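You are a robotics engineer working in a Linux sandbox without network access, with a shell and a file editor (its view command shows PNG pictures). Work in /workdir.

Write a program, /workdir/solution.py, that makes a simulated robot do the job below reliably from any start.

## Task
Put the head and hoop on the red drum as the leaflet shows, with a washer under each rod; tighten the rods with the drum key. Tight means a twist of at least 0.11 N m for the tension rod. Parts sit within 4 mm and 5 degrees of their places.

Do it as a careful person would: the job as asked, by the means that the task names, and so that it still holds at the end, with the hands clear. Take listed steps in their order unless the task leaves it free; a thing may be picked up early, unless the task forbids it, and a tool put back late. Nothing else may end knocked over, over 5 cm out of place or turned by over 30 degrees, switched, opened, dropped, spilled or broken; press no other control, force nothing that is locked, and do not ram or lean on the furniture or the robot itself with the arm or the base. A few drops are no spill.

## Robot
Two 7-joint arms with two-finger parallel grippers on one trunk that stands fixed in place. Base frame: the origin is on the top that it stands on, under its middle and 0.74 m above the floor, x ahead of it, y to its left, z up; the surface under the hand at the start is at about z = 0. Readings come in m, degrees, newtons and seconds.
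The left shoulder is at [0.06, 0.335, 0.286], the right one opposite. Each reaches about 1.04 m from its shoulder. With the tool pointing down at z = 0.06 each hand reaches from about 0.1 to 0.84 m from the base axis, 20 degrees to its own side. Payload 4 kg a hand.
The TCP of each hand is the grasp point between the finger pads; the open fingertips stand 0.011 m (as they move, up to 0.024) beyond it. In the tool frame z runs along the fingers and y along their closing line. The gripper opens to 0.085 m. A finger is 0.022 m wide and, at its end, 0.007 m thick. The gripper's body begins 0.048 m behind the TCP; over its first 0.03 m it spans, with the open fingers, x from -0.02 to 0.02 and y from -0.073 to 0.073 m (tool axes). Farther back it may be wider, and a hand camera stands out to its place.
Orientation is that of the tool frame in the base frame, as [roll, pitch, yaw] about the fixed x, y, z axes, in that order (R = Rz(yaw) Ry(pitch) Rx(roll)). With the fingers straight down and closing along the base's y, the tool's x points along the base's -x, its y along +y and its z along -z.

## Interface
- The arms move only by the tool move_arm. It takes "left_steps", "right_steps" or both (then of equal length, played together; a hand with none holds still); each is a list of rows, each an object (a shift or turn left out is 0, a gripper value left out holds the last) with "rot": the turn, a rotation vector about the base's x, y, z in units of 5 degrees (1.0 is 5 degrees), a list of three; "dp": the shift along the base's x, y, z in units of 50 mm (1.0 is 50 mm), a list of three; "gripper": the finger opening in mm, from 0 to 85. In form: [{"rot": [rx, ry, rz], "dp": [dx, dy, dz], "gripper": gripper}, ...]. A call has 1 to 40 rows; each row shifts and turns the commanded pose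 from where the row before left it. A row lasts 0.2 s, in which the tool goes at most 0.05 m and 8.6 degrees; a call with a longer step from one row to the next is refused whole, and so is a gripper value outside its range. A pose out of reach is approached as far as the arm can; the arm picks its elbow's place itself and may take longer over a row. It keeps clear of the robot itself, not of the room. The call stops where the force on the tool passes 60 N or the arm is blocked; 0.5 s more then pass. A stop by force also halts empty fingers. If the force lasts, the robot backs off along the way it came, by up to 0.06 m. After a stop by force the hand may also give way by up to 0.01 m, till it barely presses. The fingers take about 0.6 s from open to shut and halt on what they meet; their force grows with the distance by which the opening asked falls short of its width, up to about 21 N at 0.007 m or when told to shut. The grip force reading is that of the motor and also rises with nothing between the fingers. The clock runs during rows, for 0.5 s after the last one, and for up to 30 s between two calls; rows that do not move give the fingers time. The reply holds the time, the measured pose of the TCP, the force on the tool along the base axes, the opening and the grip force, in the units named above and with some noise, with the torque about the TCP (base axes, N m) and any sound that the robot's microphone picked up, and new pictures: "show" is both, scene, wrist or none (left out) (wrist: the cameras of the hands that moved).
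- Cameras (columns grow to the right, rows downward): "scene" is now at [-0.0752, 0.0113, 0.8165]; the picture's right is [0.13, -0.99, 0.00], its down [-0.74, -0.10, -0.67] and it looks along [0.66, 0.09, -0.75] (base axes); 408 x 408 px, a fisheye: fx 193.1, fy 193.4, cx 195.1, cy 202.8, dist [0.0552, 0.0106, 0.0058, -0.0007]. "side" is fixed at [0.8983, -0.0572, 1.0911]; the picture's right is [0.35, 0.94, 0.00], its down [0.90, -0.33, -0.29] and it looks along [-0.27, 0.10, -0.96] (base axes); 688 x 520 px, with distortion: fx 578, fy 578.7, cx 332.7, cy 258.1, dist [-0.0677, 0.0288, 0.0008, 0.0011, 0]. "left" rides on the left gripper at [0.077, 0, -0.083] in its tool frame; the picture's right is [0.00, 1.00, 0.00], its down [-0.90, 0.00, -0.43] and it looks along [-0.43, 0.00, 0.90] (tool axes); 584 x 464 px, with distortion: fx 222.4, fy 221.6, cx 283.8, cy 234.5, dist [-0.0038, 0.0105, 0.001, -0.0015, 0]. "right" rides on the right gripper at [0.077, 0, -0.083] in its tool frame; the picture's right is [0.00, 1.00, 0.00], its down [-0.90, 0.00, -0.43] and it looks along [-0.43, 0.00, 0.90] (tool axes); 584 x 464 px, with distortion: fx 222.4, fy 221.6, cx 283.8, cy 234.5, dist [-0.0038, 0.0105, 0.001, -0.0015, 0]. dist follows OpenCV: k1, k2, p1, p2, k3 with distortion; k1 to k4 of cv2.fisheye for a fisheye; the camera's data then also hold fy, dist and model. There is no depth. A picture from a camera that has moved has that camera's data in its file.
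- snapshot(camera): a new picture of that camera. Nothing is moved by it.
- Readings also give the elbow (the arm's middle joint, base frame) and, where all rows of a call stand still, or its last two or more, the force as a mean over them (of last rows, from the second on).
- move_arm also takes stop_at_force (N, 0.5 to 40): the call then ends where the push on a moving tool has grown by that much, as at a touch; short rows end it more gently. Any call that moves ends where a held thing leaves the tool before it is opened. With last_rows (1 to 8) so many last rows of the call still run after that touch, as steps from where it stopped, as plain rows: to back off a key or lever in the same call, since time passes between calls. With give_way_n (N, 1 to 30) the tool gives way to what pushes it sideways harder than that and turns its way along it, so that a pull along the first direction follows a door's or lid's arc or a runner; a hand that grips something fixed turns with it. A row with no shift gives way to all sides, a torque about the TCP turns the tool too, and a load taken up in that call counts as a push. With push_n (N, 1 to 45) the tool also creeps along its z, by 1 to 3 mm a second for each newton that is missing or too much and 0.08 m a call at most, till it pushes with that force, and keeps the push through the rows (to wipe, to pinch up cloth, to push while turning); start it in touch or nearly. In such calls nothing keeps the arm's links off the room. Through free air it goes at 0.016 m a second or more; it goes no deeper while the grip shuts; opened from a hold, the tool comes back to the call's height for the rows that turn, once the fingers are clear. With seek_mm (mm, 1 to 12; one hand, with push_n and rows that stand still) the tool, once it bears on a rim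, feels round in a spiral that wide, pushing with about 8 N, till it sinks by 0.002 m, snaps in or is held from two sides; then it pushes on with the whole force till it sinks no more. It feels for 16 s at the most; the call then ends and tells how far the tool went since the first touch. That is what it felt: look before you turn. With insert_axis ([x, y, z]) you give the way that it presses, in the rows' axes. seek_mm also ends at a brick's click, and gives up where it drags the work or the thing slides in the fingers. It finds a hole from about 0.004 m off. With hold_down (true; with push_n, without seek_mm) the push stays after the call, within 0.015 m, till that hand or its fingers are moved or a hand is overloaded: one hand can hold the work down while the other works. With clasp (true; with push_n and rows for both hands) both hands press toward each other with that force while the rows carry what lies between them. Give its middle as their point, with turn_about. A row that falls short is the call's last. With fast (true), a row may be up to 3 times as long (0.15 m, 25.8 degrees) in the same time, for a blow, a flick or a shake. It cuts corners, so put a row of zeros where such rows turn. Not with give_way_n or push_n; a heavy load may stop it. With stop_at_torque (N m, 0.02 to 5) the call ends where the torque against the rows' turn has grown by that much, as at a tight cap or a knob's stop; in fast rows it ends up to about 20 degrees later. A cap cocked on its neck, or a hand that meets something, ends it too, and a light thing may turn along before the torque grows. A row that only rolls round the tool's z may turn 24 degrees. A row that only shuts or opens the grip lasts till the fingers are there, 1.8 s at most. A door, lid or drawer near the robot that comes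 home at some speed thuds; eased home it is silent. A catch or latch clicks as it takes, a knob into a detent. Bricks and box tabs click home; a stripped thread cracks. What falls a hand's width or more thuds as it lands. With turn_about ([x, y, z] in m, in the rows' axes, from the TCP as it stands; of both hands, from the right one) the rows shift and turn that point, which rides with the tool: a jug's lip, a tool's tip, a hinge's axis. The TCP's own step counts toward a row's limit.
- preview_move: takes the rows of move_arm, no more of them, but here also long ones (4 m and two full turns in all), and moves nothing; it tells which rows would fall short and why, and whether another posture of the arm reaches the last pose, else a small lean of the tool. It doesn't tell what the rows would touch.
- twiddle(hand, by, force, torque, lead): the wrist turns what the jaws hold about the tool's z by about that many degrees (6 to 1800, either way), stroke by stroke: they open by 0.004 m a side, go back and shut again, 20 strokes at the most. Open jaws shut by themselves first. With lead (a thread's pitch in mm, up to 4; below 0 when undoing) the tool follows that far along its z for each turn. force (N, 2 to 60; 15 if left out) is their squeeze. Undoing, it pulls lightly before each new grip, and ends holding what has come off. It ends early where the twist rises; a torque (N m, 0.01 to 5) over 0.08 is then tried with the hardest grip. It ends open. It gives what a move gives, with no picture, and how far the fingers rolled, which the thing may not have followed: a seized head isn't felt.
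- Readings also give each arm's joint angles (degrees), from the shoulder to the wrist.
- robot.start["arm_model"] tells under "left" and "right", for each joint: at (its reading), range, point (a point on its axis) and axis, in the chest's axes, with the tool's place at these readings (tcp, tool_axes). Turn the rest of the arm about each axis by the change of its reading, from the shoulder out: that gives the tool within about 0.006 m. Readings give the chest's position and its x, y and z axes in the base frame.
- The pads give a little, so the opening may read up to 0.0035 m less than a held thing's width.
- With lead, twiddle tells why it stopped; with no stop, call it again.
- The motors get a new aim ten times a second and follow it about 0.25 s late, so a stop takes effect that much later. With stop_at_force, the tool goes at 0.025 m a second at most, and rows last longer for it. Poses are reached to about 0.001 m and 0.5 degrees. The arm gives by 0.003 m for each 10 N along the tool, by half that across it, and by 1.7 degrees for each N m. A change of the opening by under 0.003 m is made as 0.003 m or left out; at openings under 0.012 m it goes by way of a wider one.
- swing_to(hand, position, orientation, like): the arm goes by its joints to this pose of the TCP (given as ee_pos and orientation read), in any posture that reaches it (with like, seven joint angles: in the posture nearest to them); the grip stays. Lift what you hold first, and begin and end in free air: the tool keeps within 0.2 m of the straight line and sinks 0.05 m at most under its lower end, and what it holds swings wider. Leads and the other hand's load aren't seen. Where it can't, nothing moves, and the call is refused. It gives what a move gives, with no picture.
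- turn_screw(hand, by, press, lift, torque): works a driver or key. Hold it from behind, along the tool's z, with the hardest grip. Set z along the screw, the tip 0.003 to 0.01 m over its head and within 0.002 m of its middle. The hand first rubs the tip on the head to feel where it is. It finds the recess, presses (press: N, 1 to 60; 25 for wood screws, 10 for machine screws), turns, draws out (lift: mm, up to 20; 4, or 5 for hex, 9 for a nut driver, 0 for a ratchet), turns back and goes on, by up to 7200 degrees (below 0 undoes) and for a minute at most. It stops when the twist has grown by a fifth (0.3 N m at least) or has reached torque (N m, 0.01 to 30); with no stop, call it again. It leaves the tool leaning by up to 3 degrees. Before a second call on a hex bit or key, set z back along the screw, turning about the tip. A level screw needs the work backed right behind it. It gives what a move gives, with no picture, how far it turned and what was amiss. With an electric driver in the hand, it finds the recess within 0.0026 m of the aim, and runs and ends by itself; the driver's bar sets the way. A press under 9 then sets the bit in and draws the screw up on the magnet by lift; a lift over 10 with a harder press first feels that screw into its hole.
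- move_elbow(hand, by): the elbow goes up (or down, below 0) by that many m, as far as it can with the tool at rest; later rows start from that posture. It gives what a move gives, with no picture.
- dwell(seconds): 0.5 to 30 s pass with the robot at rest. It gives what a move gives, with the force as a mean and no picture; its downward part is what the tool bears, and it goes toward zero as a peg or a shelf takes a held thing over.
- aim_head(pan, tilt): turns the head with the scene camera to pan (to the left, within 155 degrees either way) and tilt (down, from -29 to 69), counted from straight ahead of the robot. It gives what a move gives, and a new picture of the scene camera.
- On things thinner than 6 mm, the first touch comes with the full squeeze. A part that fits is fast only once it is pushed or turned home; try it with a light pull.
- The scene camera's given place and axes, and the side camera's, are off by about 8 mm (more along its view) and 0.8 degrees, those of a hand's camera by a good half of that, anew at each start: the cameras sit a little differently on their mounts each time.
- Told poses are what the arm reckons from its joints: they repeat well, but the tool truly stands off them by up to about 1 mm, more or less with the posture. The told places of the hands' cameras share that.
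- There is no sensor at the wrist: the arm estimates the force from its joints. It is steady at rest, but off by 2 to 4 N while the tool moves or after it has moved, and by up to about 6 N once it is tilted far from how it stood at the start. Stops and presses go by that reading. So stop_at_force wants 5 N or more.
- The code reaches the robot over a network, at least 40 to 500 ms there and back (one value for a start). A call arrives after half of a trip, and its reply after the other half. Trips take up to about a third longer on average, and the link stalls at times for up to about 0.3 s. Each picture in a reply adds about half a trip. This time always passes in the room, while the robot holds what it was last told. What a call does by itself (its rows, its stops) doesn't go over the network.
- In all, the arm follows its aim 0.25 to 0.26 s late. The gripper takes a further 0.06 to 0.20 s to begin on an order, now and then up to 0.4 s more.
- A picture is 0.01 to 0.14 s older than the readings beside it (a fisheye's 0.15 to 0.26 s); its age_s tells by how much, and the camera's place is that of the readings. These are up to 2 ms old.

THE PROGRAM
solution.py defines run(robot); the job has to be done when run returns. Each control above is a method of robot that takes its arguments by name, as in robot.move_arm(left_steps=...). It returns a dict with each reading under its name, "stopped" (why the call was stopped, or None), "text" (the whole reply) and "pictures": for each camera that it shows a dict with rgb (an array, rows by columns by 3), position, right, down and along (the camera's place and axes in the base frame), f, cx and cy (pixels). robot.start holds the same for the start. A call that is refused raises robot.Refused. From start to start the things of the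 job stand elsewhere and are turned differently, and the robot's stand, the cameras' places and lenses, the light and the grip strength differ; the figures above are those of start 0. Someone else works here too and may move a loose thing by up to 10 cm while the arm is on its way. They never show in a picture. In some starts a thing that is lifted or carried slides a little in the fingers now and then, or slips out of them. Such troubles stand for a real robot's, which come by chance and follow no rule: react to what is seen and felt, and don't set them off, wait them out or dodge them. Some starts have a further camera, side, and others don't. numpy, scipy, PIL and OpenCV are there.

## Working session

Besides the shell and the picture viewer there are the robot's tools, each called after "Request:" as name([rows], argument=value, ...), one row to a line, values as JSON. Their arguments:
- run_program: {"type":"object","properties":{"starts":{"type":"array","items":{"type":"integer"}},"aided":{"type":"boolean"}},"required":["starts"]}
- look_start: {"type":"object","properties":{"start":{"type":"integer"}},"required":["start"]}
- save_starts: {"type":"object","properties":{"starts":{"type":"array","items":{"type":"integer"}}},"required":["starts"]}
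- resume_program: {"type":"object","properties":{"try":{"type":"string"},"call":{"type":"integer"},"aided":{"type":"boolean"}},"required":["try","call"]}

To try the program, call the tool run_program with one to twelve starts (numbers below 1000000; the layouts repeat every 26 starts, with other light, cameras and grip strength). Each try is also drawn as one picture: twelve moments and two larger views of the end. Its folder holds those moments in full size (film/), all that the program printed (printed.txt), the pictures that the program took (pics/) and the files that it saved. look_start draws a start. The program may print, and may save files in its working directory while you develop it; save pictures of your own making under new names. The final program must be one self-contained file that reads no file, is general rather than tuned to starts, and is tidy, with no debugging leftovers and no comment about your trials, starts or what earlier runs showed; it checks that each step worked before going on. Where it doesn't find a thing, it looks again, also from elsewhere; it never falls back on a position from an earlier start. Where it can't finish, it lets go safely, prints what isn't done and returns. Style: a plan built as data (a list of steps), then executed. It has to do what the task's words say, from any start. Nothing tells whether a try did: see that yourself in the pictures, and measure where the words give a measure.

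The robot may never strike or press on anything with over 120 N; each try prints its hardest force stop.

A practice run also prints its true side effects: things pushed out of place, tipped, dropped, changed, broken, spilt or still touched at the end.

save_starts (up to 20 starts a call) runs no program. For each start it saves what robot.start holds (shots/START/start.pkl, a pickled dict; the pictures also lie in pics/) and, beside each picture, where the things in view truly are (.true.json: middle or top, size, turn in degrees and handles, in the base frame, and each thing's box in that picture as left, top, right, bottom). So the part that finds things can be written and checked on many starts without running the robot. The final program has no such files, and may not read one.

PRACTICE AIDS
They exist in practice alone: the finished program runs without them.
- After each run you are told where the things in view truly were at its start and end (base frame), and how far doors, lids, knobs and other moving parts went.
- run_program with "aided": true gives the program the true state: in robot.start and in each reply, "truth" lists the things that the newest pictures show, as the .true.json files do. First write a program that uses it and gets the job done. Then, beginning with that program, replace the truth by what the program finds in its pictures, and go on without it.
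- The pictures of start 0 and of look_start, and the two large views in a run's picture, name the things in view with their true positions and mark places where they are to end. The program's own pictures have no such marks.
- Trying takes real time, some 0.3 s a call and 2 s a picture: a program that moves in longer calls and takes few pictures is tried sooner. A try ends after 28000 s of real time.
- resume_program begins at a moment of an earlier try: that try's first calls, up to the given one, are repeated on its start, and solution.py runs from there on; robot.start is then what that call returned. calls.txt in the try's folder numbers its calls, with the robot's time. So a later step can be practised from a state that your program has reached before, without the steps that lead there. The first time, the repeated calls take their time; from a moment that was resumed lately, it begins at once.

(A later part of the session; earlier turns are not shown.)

```bash
cd /workdir && ls && wc -l src/*.py dev/*.py && cat mk.sh && cat src/a_base.py src/c_rig.py
```

```text
M019.pkl
bundle.py
cal0.npy
cal1.py
cal2.py
crop.py
dev
dv.py
mk.sh
mont.py
pics
prof.py
runs
shots
show.sh
solution.py
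src
start0
summ.sh
t1.py
t10.py
t11.py
t12.py
t2.py
t3.py
t4.py
t5.py
t6.py
t7.py
t8.py
t9.py
truth.py
v
vis.py
   160 src/a_base.py
   155 src/b_view.py
   216 src/c_rig.py
   171 src/d_find.py
   152 src/e_job.py
   240 src/f_clasp.py
   266 src/g_small.py
   211 src/h_key.py
    30 src/y_plan.py
    62 src/z_run.py
    22 dev/e1.py
    24 dev/e10.py
    30 dev/e11.py
    14 dev/e12.py
    14 dev/e13.py
    30 dev/e14.py
    35 dev/e2.py
    38 dev/e3.py
    39 dev/e4.py
    10 dev/e5.py
    11 dev/e6.py
    17 dev/e7.py
    18 dev/e8.py
    24 dev/e9.py
    95 dev/harness.py
    92 dev/kin.py
    50 dev/lib0.py
    24 dev/s1.py
    42 dev/s10.py
    35 dev/s11.py
    11 dev/s2.py
    22 dev/s3.py
     7 dev/s4.py
    16 dev/s5.py
    17 dev/s6.py
    23 dev/s7.py
    41 dev/s8.py
    28 dev/s9.py
  2492 total
#!/bin/bash
# mk.sh [dev files...] : build solution.py
cd /workdir; cat src/*.py "$@" > solution.py; python3 -c "import ast;ast.parse(open('/workdir/solution.py').read())"
"""Assemble the red drum: head, hoop, four washers, four rods, then tighten with the key.

Lengths are in metres and angles in degrees, in the robot's base frame. Everything is
found with the two hand cameras, by fitting outlines of the parts to the pictures.
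"""
from dataclasses import dataclass
from itertools import product

import cv2
import numpy as np
from scipy.ndimage import gaussian_filter1d
from scipy.optimize import least_squares, minimize
from scipy.spatial.transform import Rotation

UP = np.array([0.0, 0.0, 1.0])

# The robot.
CAMERA_AT, CAMERA_PITCH = np.array([0.077, 0.0, -0.083]), 25.5
FINGER_HALF, WIDE_OPEN = 0.011, 0.085
WRIST, REACH, WRIST_END = 0.309, 0.729, 170.0
CRUISE, USUAL_POSTURE = 0.21, [-35, 20, -30, 80, 10, 80, 0]

# Shapes of the parts. A (radius, height) pair is a circular edge, measured from the part's foot.
SHELL_RIM = ((0.1000, 0.0965), (0.0918, 0.0965))
SHELL_RADIUS, SHELL_TOP = 0.100, 0.100
LUG_CIRCLE, LUG_TOP, LUG_RADIUS, LUG_MOUTH = 0.122, 0.063, 0.0082, 0.0038
HEAD_RING, HEAD_TALL, HEAD_RADIUS = 0.0327, 0.0175, 0.1085
HEAD_ON_STAND, HEAD_SEAT, HOOP_SEAT = 0.060, 0.084, 0.083
HOOP_LIP = (0.1092, 0.0283)
HOOP_INNER_TOP, HOOP_INNER_FOOT = (0.1040, 0.0262), (0.1040, 0.0080)
EAR_TOP, EAR_HOLE, EAR_ROUND = 0.0110, 0.0050, 0.0100
LEAFLET_FACE = np.array([(0.0, -0.21, 0.0), (0.0, 0.21, 0.0), (-0.135, 0.21, 0.265), (-0.135, -0.21, 0.265)])
RACK_TOP, RACK_HALF, RACK_ENDS, RACK_PITCH, KEY_SLOT = 0.030, 0.018, (-0.02, 0.34), 0.038, 0.315
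WASHER_RADIUS, WASHER_TALL, WASHER_BORE = 0.0071, 0.008, 0.0030
ROD_LONG, ROD_SQUARE, ROD_COLLAR, ROD_SEAT, ROD_PITCH = 0.060, 0.0051, (0.00545, 0.051), 0.060, 0.00106
KEY_TALL, KEY_WING, KEY_SOCKET = 0.040, (0.046, 0.007, 0.015), 0.008
EAR_SEAT = HOOP_SEAT + EAR_TOP


class Trouble(Exception):
    """A step did not come out as it should."""


# ---------------------------------------------------------------- geometry

def heading(angle):
    """Level unit vector(s) at this angle from the base's x."""
    a = np.radians(angle)
    return np.stack([np.cos(a), np.sin(a), np.zeros_like(a)], -1)


def bearing(vector):
    return float(np.degrees(np.arctan2(vector[1], vector[0])))


def wrap(angle, period=360.0):
    return (angle + period / 2) % period - period / 2


def norm(vector):
    return float(np.linalg.norm(vector))


def level(point, z=0.0):
    return np.array([point[0], point[1], z])


def turn(rotvec):
    return Rotation.from_rotvec(rotvec, degrees=True).as_matrix()


def rotvec(matrix):
    return Rotation.from_matrix(matrix).as_rotvec(degrees=True)


def tool_axes(camera_side, lean=0.0, toward=0.0):
    """Fingers down, the camera on the side `camera_side`, the wrist leaning `toward` a heading."""
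    return turn(lean * heading(toward + 90)) @ turn(camera_side * UP) @ np.diag([1.0, -1.0, -1.0])


def side_and_lean(axes):
    """The camera's side and the lean (a level rotation vector) of tool axes."""
    across = np.cross(-UP, axes[:, 2])
    lean = across / max(norm(across), 1e-9) * np.degrees(np.arctan2(norm(across), -axes[2, 2]))
    return bearing(turn(-lean) @ axes[:, 0]), lean


@dataclass
class Pose:
    """Place and axes of a tool."""
    at: np.ndarray
    axes: np.ndarray

    @property
    def side(self):
        return side_and_lean(self.axes)[0]

    def shifted(self, shift):
        return Pose(self.at + shift, self.axes)

    def turned(self, angle, about):
        spin = turn(angle * UP)
        return Pose(about + spin @ (self.at - about), spin @ self.axes)

    def point(self, in_tool):
        return self.at + np.asarray(in_tool) @ self.axes.T


def pose_with(in_tool, at, axes):
    """The pose that brings a point of the tool to a place."""
    return Pose(np.asarray(at, float) - axes @ in_tool, axes)


def viewpoint(eye, side, pitch=0.0):
    """The camera at `eye`, looking down, or by `pitch` back toward its fingers."""
    return pose_with(CAMERA_AT, eye, tool_axes(side, pitch - CAMERA_PITCH, side))


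def fingertip(opening):
    """How far the fingertips stand beyond the TCP at this opening."""
    return 0.011 + 0.95 * (np.sqrt(0.05715 ** 2 - (opening / 2 - 0.0049) ** 2) - 0.043)


# An outline is an array of rows (x, y, z, tx, ty, tz): points on edges, with their tangents.

def arc(radius, z, count=90, start=0.0, end=360.0, centre=(0.0, 0.0)):
    angles = start + (end - start) * (np.arange(count) + 0.5) / count
    return np.hstack([level(centre, z) + radius * heading(angles), heading(angles + 90)])


def segment(a, b, count=8):
    a, b = np.array(a, float), np.array(b, float)
    points = a + np.outer((np.arange(count) + 0.5) / count, b - a)
    return np.hstack([points, np.tile((b - a) / norm(b - a), (count, 1))])


def post(eye, radius, low, high):
    """The edges of an upright cylinder, as seen from `eye`."""
    toward = bearing(eye)
    sides = [segment(foot + low * UP, foot + high * UP, int((high - low) / 0.0015))
             for foot in radius * heading(toward + np.array([90, -90]))]
    return np.vstack([arc(radius, high, 28), arc(radius, low, 14, toward - 90, toward + 90), *sides])


def block(eye, size, top, rounding):
    """The silhouette of an upright box with rounded edges, as seen from `eye`."""
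    half, centre, edges = np.diag(np.array(size) / 2 - rounding), (top - size[2] / 2) * UP, []
    for k, s, t in product(range(3), (1, -1), (1, -1)):
        along, a, b = half[k], s * half[k - 1], t * half[k - 2]
        sight = eye - centre - a - b
        if (sight @ a) * (sight @ b) < 0:
            out = np.cross(along, sight)
            middle = centre + a + b + rounding * out / norm(out) * np.sign(out @ (a + b))
            edges.append(segment(middle - along, middle + along, 5 + int(size[k] / 0.004)))
    return np.vstack(edges)


def placed(outline, origin, yaw=0.0, tilt=(0.0, 0.0)):
    axes = turn([tilt[0], tilt[1], 0.0]) @ turn(yaw * UP)
    return np.hstack([outline[:, :3] @ axes.T + origin, outline[:, 3:] @ axes.T])


# ---------------------------------------------------------------- room and arms

def gripper_points(opening):
    """Points on the hull of a gripper and its camera, in the tool's axes."""
    half, tip = opening / 2, fingertip(opening)
    profile = [(0.011, half, tip), (0.011, half + 0.007, tip), (0.011, half, tip - 0.012),
               (0.011, half + 0.008, tip - 0.012), (0.011, half, tip - 0.024), (0.0135, half + 0.012, tip - 0.024),
               (0.0135, half + 0.018, tip - 0.038), (0.0195, half + 0.004, tip - 0.042),
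               (0.0195, half + 0.004, tip - 0.056), (0.0195, half / 2 + 0.04, -0.042),
               (0.02, 0.0, -0.048), (0.02, 0.015, -0.048), (0.02, 0.03, -0.048), (0.02, 0.073, -0.06),
               (0.038, 0.0, -0.078), (0.032, 0.03, -0.078), (0.02, 0.073, -0.078),
               (0.045, 0.0, -0.14), (0.032, 0.032, -0.14)]
    hull = [(x * s, y * side, z) for x, y, z in profile for s in (1, 0, -1) for side in (1, -1)]
    camera = [(x, y, z) for x, z in ((0.058, -0.09), (0.096, -0.072), (0.107, -0.095)) for y in (-0.022, 0, 0.022)]
    return np.array(hull + camera)


def from_post(points, centre, radius, top):
    """Distance of points from an upright cylinder; below 0 inside it."""
    out, up = np.linalg.norm(points[..., :2] - centre[:2], axis=-1) - radius, points[..., 2] - top
    return np.hypot(np.maximum(out, 0), np.maximum(up, 0)) + np.minimum(np.maximum(out, up), 0)


def from_box(points, centre, axes, half):
    beyond = abs((points - centre) @ axes) - half
    return np.linalg.norm(np.maximum(beyond, 0), axis=-1) + np.minimum(beyond.max(-1), 0)


def between(start, end, step, step_turn, extra_turn=0.0):
    """Poses from `start` to `end`; the turn about the vertical may go the long way round."""
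    (side0, lean0), (side1, lean1) = side_and_lean(start.axes), side_and_lean(end.axes)
    swing = wrap(side1 - side0) + extra_turn
    count = int(np.ceil(max(norm(end.at - start.at) / step, np.hypot(swing, 1.3 * norm(lean1 - lean0)) / step_turn, 1)))
    return [Pose(start.at + (end.at - start.at) * u, turn(lean0 + (lean1 - lean0) * u) @ tool_axes(side0 + swing * u))
            for u in np.arange(1, count + 1) / count]


def row(shift=(0.0, 0.0, 0.0), spin=(0.0, 0.0, 0.0)):
    return {"dp": [float(x) / 0.05 for x in shift], "rot": [float(x) / 5 for x in spin]}


class Rig:
    """The robot, with its newest readings."""

    def __init__(self, robot):
        self.robot, self.readings = robot, robot.start
        self.left, self.right = self.hands = [Hand(self, name) for name in ("left", "right")]

    def call(self, control, **arguments):
        try:
            self.readings = getattr(self.robot, control)(**arguments)
        except self.robot.Refused as refusal:
            raise Trouble(f"the robot refused a move ({refusal})") from refusal
        for hand in self.hands:
            hand.check_aim()
        return self.readings["stopped"]

    def play(self, paths, opening=None, **options):
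        """Take each hand through its poses, in step; tell why it stopped early, if it did."""
        count = max(map(len, paths.values()))
        for first in range(0, count, 40):
            steps = {}
            for hand, poses in paths.items():
                poses = [hand.aim] + (poses + poses[-1:] * count)[first:min(first + 40, count)]
                if norm(poses[1].at - poses[0].at) > 0.049:
                    raise Trouble(f"the {hand.name} hand fell behind on its way")
                rows = [row(b.at - a.at, rotvec(b.axes @ a.axes.T)) for a, b in zip(poses, poses[1:])]
                if opening is not None:
                    rows[0]["gripper"] = 1000 * min(opening, WIDE_OPEN)
                steps[hand.name + "_steps"], hand.aim = rows, poses[-1]
            stopped = self.call("move_arm", **steps, **options)
            if stopped:
                for hand in paths:
                    hand.aim = hand.pose
                return stopped
        return None

    def move(self, goals, step=0.04, opening=None, **options):
        paths = {hand: between(hand.aim, goal, step, 8.0) for hand, goal in goals.items()}
        return self.play(paths, opening, **options)


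class Hand:
    """One arm with its gripper and camera."""

    def __init__(self, rig, name):
        self.rig, self.name, self.outward = rig, name, 1 if name == "left" else -1
        model, chest = rig.readings["arm_model"][name], np.array(rig.readings["chest position"])
        self.zero, self.limits = np.array(model["at"]), np.array(model["range"])[:, 1]
        self.pivots, self.hinges = np.array(model["point"]) + chest, np.array(model["axis"])
        self.hinges /= np.linalg.norm(self.hinges, axis=1, keepdims=True)
        self.home = Pose(np.array(model["tcp"]) + chest, Rotation.from_matrix(np.array(model["tool_axes"]).T).as_matrix())
        self.shoulder = self.pivots[1]
        self.mount, self.braced = np.zeros(6), False
        self.aim = self.pose

    def read(self, what):
        return np.array(self.rig.readings[f"{self.name}_{what}"], float)

    @property
    def pose(self):
        return Pose(self.read("ee_pos"), Rotation.from_euler("xyz", self.read("orientation"), degrees=True).as_matrix())

    @property
    def opening(self):
        return float(self.read("grip_width"))

    @property
    def wrist(self):
        """The last joint's angle; it grows as the tool rolls clockwise."""
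        return float(self.read("joint angles")[6])

    def check_aim(self):
        """Rows count from the commanded pose, which the robot resets where the arm fell short of it."""
        pose = self.pose
        if norm(pose.at - self.aim.at) > (0.015 if self.braced else 0.005) or norm(rotvec(pose.axes @ self.aim.axes.T)) > 2.5:
            self.aim = pose

    def spare_reach(self, pose):
        return REACH - norm(pose.at - WRIST * pose.axes[:, 2] - self.shoulder)

    def within_reach(self, pose):
        """The pose, drawn level toward the shoulder as far as needed."""
        wrist = pose.at - WRIST * pose.axes[:, 2] - self.shoulder
        excess = norm(wrist[:2]) - np.sqrt(max(REACH ** 2 - wrist[2] ** 2, 0.0))
        return pose.shifted(-max(excess, 0.0) * heading(bearing(wrist)))

    def wrist_angles(self, poses):
        """The last joint's angle at each pose of a path, foreseen from the arm's model."""
        q, angles = self.read("joint angles"), []
        for pose in poses:
            for _ in range(3):
                spin, shift, pivots, hinges = np.eye(3), np.zeros(3), [], []
                for pivot, hinge, joint in zip(self.pivots, self.hinges, turn(self.hinges * (q - self.zero)[:, None])):
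                    pivots.append(spin @ pivot + shift)
                    hinges.append(spin @ hinge)
                    shift, spin = shift + spin @ (pivot - joint @ pivot), spin @ joint
                at, hinges = spin @ self.home.at + shift, np.array(hinges)
                error = np.r_[pose.at - at, 0.3 * np.radians(rotvec(pose.axes @ (spin @ self.home.axes).T))]
                jacobian = np.vstack([np.cross(hinges, at - pivots).T, 0.3 * hinges.T])
                q = q + np.degrees(jacobian.T @ np.linalg.solve(jacobian @ jacobian.T + 1e-4 * np.eye(6), error))
                q[3] = max(q[3], 3.0)
            angles.append(q[6])
        return np.array(angles)

    def route(self, goal, height=0.0, then=()):
        """Up to `height`, across, and down to the goal, turning the way that the wrist allows."""
        start = self.aim
        height = height if norm(level(goal.at - start.at)) > 0.065 or abs(wrap(goal.side - start.side)) > 15 else min(height, max(start.at[2], goal.at[2]))
        rise, over = (pose.shifted(max(height - pose.at[2], 0.0) * UP) for pose in (start, goal))
        up = between(start, rise, 0.03, 8.0) + [rise] if rise.at[2] > start.at[2] + 0.001 else []
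        down = [over] + between(over, goal, 0.025, 8.0) if over.at[2] > goal.at[2] + 0.001 else []
        ways = [[self.within_reach(pose) for pose in up + between(rise, over, 0.04, 8.0, extra) + down]
                for extra in (0.0, 360.0, -360.0) if abs(wrap(goal.side - start.side) + extra) < 365]
        return min(ways, key=lambda way: len(way) + 10 * max(abs(self.wrist_angles(way + list(then))).max(), 176))

    def travel(self, goal, height=0.0, opening=None, then=()):
        way = self.route(goal, height, then)
        stopped = self.rig.play({self: way + way[-1:] * 2}, opening)
        if stopped:
            raise Trouble(f"the {self.name} hand was stopped on its way ({stopped})")
        if norm(self.pose.at - way[-1].at) > 0.02:
            raise Trouble(f"the {self.name} hand did not get there")
        self.rebase()

    def rebase(self):
        """In free air, count the next rows from where the tool really is."""
        if norm(self.pose.at - self.aim.at) > 0.0012:
            self.aim = Pose(self.pose.at, self.aim.axes)

    def move(self, goal, step=0.04, opening=None, **options):
        return self.rig.move({self: goal}, step, opening, **options)

    def rise(self, by, step=0.01, **options):
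        return self.move(self.within_reach(self.aim.shifted(by * UP)), step, **options)

    def settle(self, goal, tip, within=0.0005):
        """Bring a point of the tool to its place by the readings; a small hop each time frees the joints."""
        for _ in range(3):
            error = goal.point(tip) - self.pose.point(tip)
            if norm(error[:2]) < within and abs(error[2]) < 0.001:
                break
            aim = Pose(self.aim.at + (error if norm(error) > 0.002 else 0.6 * error), goal.axes)
            hop = aim.shifted(0.002 * UP)
            self.rig.play({self: between(self.aim, hop, 0.01, 4.0) + [hop, aim]})

    def feel(self, goal, force=6.0, step=0.002):
        """Go gently toward a pose; tell whether something was touched."""
        return bool(self.move(goal, step, stop_at_force=force))

    def grip(self, opening):
        self.rig.play({self: [self.aim]}, opening)
        return self.opening

    def look(self):
        picture = self.rig.robot.snapshot(camera=self.name)["pictures"][self.name]
        return View(picture, self.pose, self.opening, self.mount)

    def look_from(self, pose, height=CRUISE, opening=None):
        self.travel(pose, height, opening)
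        return self.look()

    def park(self):
        goal = Pose(np.array([0.45, 0.42 * self.outward, 0.28]), tool_axes(0.0))
        if norm(self.aim.at - goal.at) > 0.01:
            self.travel(goal, CRUISE)

    def unwind(self):
        """Swing an arm whose shoulder is turned far round into the usual posture."""
        if abs(self.read("joint angles")[0]) > 90:
            goal = Pose(np.array([0.50, 0.42 * self.outward, 0.38]), tool_axes(0.0))
            self.travel(goal, goal.at[2])
            self.rig.call("swing_to", hand=self.name, position=goal.at.tolist(), orientation=[180, 0, 0], like=USUAL_POSTURE)
            self.aim = self.pose
```

```bash
cd /workdir && cat src/g_small.py
```

```text
# ---------------------------------------------------------------- washers and rods
# A shape gives a part's outline, about the middle of its foot, as seen from an eye in the part's axes.

EAR_EDGE = np.vstack([arc(0.0107, -0.003, 20, -58, 58),
                      *(segment((0.006, 0.0089 * s, -0.003), (-0.007, 0.0184 * s, -0.003), 10) for s in (1, -1))])
ROD_SLIDE, ROD_GAUGE = 0.085, 0.0015


def washer_shape(eye):
    return np.vstack([post(eye, WASHER_RADIUS, 0.0, WASHER_TALL), arc(WASHER_BORE, WASHER_TALL - 0.001, 14)])


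def rod_shape(eye):
    corners = ROD_SQUARE / np.sqrt(2) * heading(np.arange(45, 406, 90)) + ROD_LONG * UP
    return np.vstack([arc(*ROD_COLLAR, 28), *(segment(a, b, 4) for a, b in zip(corners, corners[1:]))])


def key_shape(eye):
    return block(eye, KEY_WING, KEY_TALL, 0.003)


def bare_ear(eye):
    return np.vstack([EAR_EDGE, arc(0.0040, -0.0015, 20)])


def washer_on_ear(eye):
    return np.vstack([EAR_EDGE, washer_shape(eye)])


def racked_rod(eye):
    edges = [segment((x, -0.025, RACK_TOP), (x, 0.025, RACK_TOP), 14) for x in (-RACK_HALF, RACK_HALF)]
    holes = [arc(0.0033, RACK_TOP, 12, centre=(0.0, y)) for y in (-RACK_PITCH, 0.0, RACK_PITCH)]
    return np.vstack([rod_shape(eye), *edges, *holes])


def rack_end(eye):
    """The top of the rack, about the foot of the key's peg."""
    end = RACK_ENDS[1] - KEY_SLOT
    return np.vstack([*(segment((x, -0.04, 0.0), (x, end, 0.0), 20) for x in (-RACK_HALF, RACK_HALF)),
                      segment((-RACK_HALF, end, 0.0), (RACK_HALF, end, 0.0), 24)])


def racked_key(eye):
    return np.vstack([key_shape(eye), rack_end(eye)])


def over_ear(shape, spot, station):
    """The shape of a part that stands at a lug, with the washer and the ear below its head."""
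    below = placed(np.vstack([EAR_EDGE, arc(WASHER_RADIUS, WASHER_TALL, 28)]), (EAR_SEAT - spot.at[2]) * UP, station - spot.yaw)
    return lambda eye: np.vstack([shape(eye), below])


def locate(views, shape, guess, reach=0.005, least=0.25):
    """A small thing near a guess and at its height; None if it is not there."""
    outlines = {view: guess.put(shape(turn(-guess.yaw * UP) @ (view.eye - guess.at))) for view in views}
    shift, = search(views, outlines[views[0]], grid((0.0, 0.0), reach, 0.0005), 1.0)
    shift, match = fit(views, lambda values, view: placed(outlines[view], level(values)), shift[:2], (0.0005, 0.0005), (0.7,))
    return Spot(guess.at + level(shift), guess.yaw) if match > least else None


@dataclass
class Part:
    """A kind of small part, and how the fingers take it."""
    name: str
    racked: object  # its shape in the rack
    slots: tuple  # its places along the rack
    foot: float  # the height of its foot there
    grip: float  # the height of the fingertips over its foot
    inset: float  # how far from the middle of the pads it is held
    lean: float
    opening: float
    width: float

    def pose(self, foot, side):
        tip = np.array([-self.inset, 0.0, fingertip(self.width)])
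        return pose_with(tip, foot + self.grip * UP, tool_axes(side, self.lean, side + 180))

    def home(self, job, index=0):
        return Spot(level(job.slot(self.slots[index]), self.foot), job.rack.yaw)


WASHER = Part("washer", washer_shape, tuple(RACK_PITCH * np.arange(4)), RACK_TOP, 0.0025, 0.0045, 10.0, 0.026, 0.0142)
ROD = Part("rod", racked_rod, tuple(RACK_PITCH * np.arange(4, 8)), 0.0, 0.0533, 0.003, 10.0, 0.020, 0.0053)
KEY = Part("key", racked_key, (KEY_SLOT,), RACK_TOP, 0.027, 0.0, 0.0, 0.024, 0.007)


@dataclass
class Rod:
    """A rod in its lug: its foot, the heading of its head's flats, and how far it has been turned in."""
    at: np.ndarray
    yaw: float
    turned: float = 0.0

    @property
    def socket(self):
        """Where the key's foot is when it is on this rod."""
        return self.at + (ROD_LONG - KEY_SOCKET) * UP


class Grasp:
    """A small part between the fingers of a hand."""

    def __init__(self, hand, part, foot):
        self.hand, self.part = hand, part
        self.tip = (foot - hand.pose.at) @ hand.pose.axes * (1, 0, 1)

    def pose(self, foot, side):
        return pose_with(self.tip, foot, self.part.pose(foot, side).axes)

    @property
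    def foot(self):
        return self.hand.pose.point(self.tip)

    def holds(self):
        return abs(self.hand.opening - self.part.width) < 0.002

    def check(self):
        if not self.holds():
            raise Trouble(f"the {self.part.name} is no longer in the fingers")

    def survey(self, foot, side):
        """Two views of what lies below, with the part's foot carried to a place."""
        views = [self.hand.look_from(self.pose(foot - inward * heading(side), side)) for inward in (0.022, 0.0)]
        self.check()
        return views

    def aim_at(self, foot, side):
        self.hand.settle(self.pose(foot, side), self.tip)

    def lower(self, z, force=6.0):
        """Straight down until the part's foot is at this height or touches; give its height."""
        self.hand.feel(self.hand.aim.shifted((z - self.foot[2]) * UP), force)
        self.check()
        return self.foot[2]

    def insert(self, mouth, side, least, most, force, tries):
        """Sink the part's foot in at a mouth; where it meets the edge, lift it and try a little beside."""
        for ahead, aside, twist in tries:
            self.aim_at(mouth + turn(side * UP) @ (ahead, aside, 0.007), side + twist)
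            if self.lower(mouth[2] - most, force) < mouth[2] - least:
                return
            self.hand.rise(0.007)
        raise Trouble(f"the {self.part.name} did not go in")

    def regrip(self, foot):
        """Open on the standing part, and shut again with the tool's axis over its foot."""
        hand = self.hand
        hand.grip(self.part.opening)
        hand.rise(0.003)
        pose = self.part.pose(foot, hand.pose.side)
        hand.aim = hand.pose
        hand.move(pose)
        hand.grip(0.0)
        self.tip = (foot - hand.pose.at) @ hand.pose.axes * (1, 0, 1)
        self.check()


def room(job, hand, part, foot, side, drum=True, rack=True):
    """How much clearance and reach a hand has to spare when it holds a part at a place."""
    pose = part.pose(foot, side)
    body = gripper_points(part.opening)
    gap = job.clearance(pose.point(body[body[:, 2] < -0.01]), drum, rack)
    return min(gap, hand.spare_reach(pose.shifted(0.03 * UP)))


def take(job, hand, part, shape, guess, side):
    """Shut the fingers on a standing part."""
    hover = part.pose(guess.at + 0.022 * UP, side)
    found = locate([hand.look_from(hover, CRUISE, part.opening)], shape, guess, 0.0035, 0.25)
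    if found is None:
        found = locate([hand.look_from(hover.shifted(0.015 * UP - 0.05 * heading(side)), 0.0)], shape, guess, 0.008, 0.25)
    if found is None:
        raise Trouble(f"the {part.name} was not found")
    pose = part.pose(found.at, side)
    if norm(level(pose.at - hand.aim.at)) > 0.01:
        hand.travel(pose.shifted(0.008 * UP))
    hand.settle(pose.shifted(0.008 * UP), (found.at - pose.at) @ pose.axes)
    hand.feel(hand.aim.shifted((pose.at[2] - hand.pose.at[2]) * UP))
    hand.grip(0.0)
    job.held = Grasp(hand, part, found.at)
    job.held.check()
    return job.held


def fetch(job, part, index):
    """A part from the rack, in the hand that has the most room there and at the lug it is for."""
    home = part.home(job, index)
    place = job.lug(index, EAR_SEAT if part is WASHER else EAR_SEAT + WASHER_TALL)

    def ease(hand, side):
        return (min(room(job, hand, part, home.at, side), room(job, hand, part, place, job.station(index), drum=False), 0.025)
                - 0.00002 * abs(side) + 0.01 * hand.spare_reach(part.pose(home.at, side)))
    hand, side = max(product(job.rig.hands, home.yaw + np.array([0, 90, -90])), key=lambda pair: ease(*pair))
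    grasp = take(job, job.alone(hand), part, part.racked, home, side)
    hand.rise(RACK_TOP + 0.014 - part.foot, 0.006)
    grasp.check()
    return grasp


def let_go(job, rise=0.03):
    hand = job.held.hand
    hand.grip(job.held.part.width + 0.011)
    job.held = None
    hand.rise(rise)
    return hand


def put_washer(job, index):
    side, seat = job.station(index), job.lug(index, EAR_SEAT)
    hand = job.nearest(WASHER.pose(seat, side))
    if index not in job.washers:
        grasp = job.held or fetch(job, WASHER, index)
        ear = locate(grasp.survey(seat + 0.035 * UP, side), bare_ear, Spot(seat, side), 0.006, 0.22)
        if ear is None:
            raise Trouble("an ear of the hoop was not found")
        grasp.aim_at(ear.at + 0.009 * UP, side)
        grasp.lower(EAR_SEAT + 0.0005)
        hand, job.washers[index] = let_go(job), ear
    for out, up in ((0.02, 0.052), (-0.04, 0.06)):
        pose = Pose(seat + up * UP + out * heading(side), tool_axes(side, WASHER.lean, side + 180))
        washer = locate([job.alone(hand).look_from(pose, CRUISE, 0.04)], washer_shape, job.washers[index], 0.004)
        if washer is not None:
            job.washers[index] = washer
            return
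    raise Trouble("a washer does not sit on its ear")


def pinches(hand, rod, z):
    """Whether fingers that shut at this height over a rod's place meet its head."""
    pose = ROD.pose(level(rod.at, z - ROD.grip), rod.yaw)
    hand.travel(pose, CRUISE)
    hand.move(hand.aim.shifted((pose.at[2] - hand.pose.at[2]) * UP))
    met = hand.grip(0.0) > 0.003
    hand.grip(ROD.opening)
    return met


def put_rod(job, index):
    """The rod goes through its washer and slides the rest of the way down by its own weight.

    The fingers then gauge its height: a rod that has missed the lug's mouth stands proud.
    """
    side, washer = job.station(index), job.washers[index]
    hand = job.nearest(ROD.pose(washer.at, side))
    if job.held or index not in job.rods:
        grasp = job.held or fetch(job, ROD, index)
        washer = locate(grasp.survey(washer.at + (WASHER_TALL + 0.025) * UP, side), washer_on_ear, washer, 0.004, 0.22)
        if washer is None:
            raise Trouble("a washer was not found on its ear")
        grasp.insert(washer.at + WASHER_TALL * UP, side, 0.008, EAR_SEAT + WASHER_TALL - ROD_SLIDE, 6.0,
                     [(ahead, 0.0, 0.0) for ahead in (0.0, 0.002, -0.002, 0.004, -0.004)])
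        hand, job.rods[index] = let_go(job, 0.0), Rod(level(washer.at, ROD_SEAT), side)
    rod = job.rods[index]
    for _ in range(3):
        if not pinches(job.alone(hand), rod, ROD_SEAT + ROD_LONG + ROD_GAUGE):
            break
        grasp = take(job, hand, ROD, rod_shape, Spot(level(rod.at, LUG_TOP), side), side)
        hand.move(grasp.pose(level(2 * rod.at - job.lug(index), ROD_SLIDE - 0.005), side), 0.004)
        let_go(job, 0.0)
    else:
        raise Trouble("a rod does not go into its lug")
    if not pinches(hand, rod, ROD_SEAT + ROD.grip + 0.001):
        raise Trouble("a rod does not stand in its lug")
    hand.rise(0.03)
```

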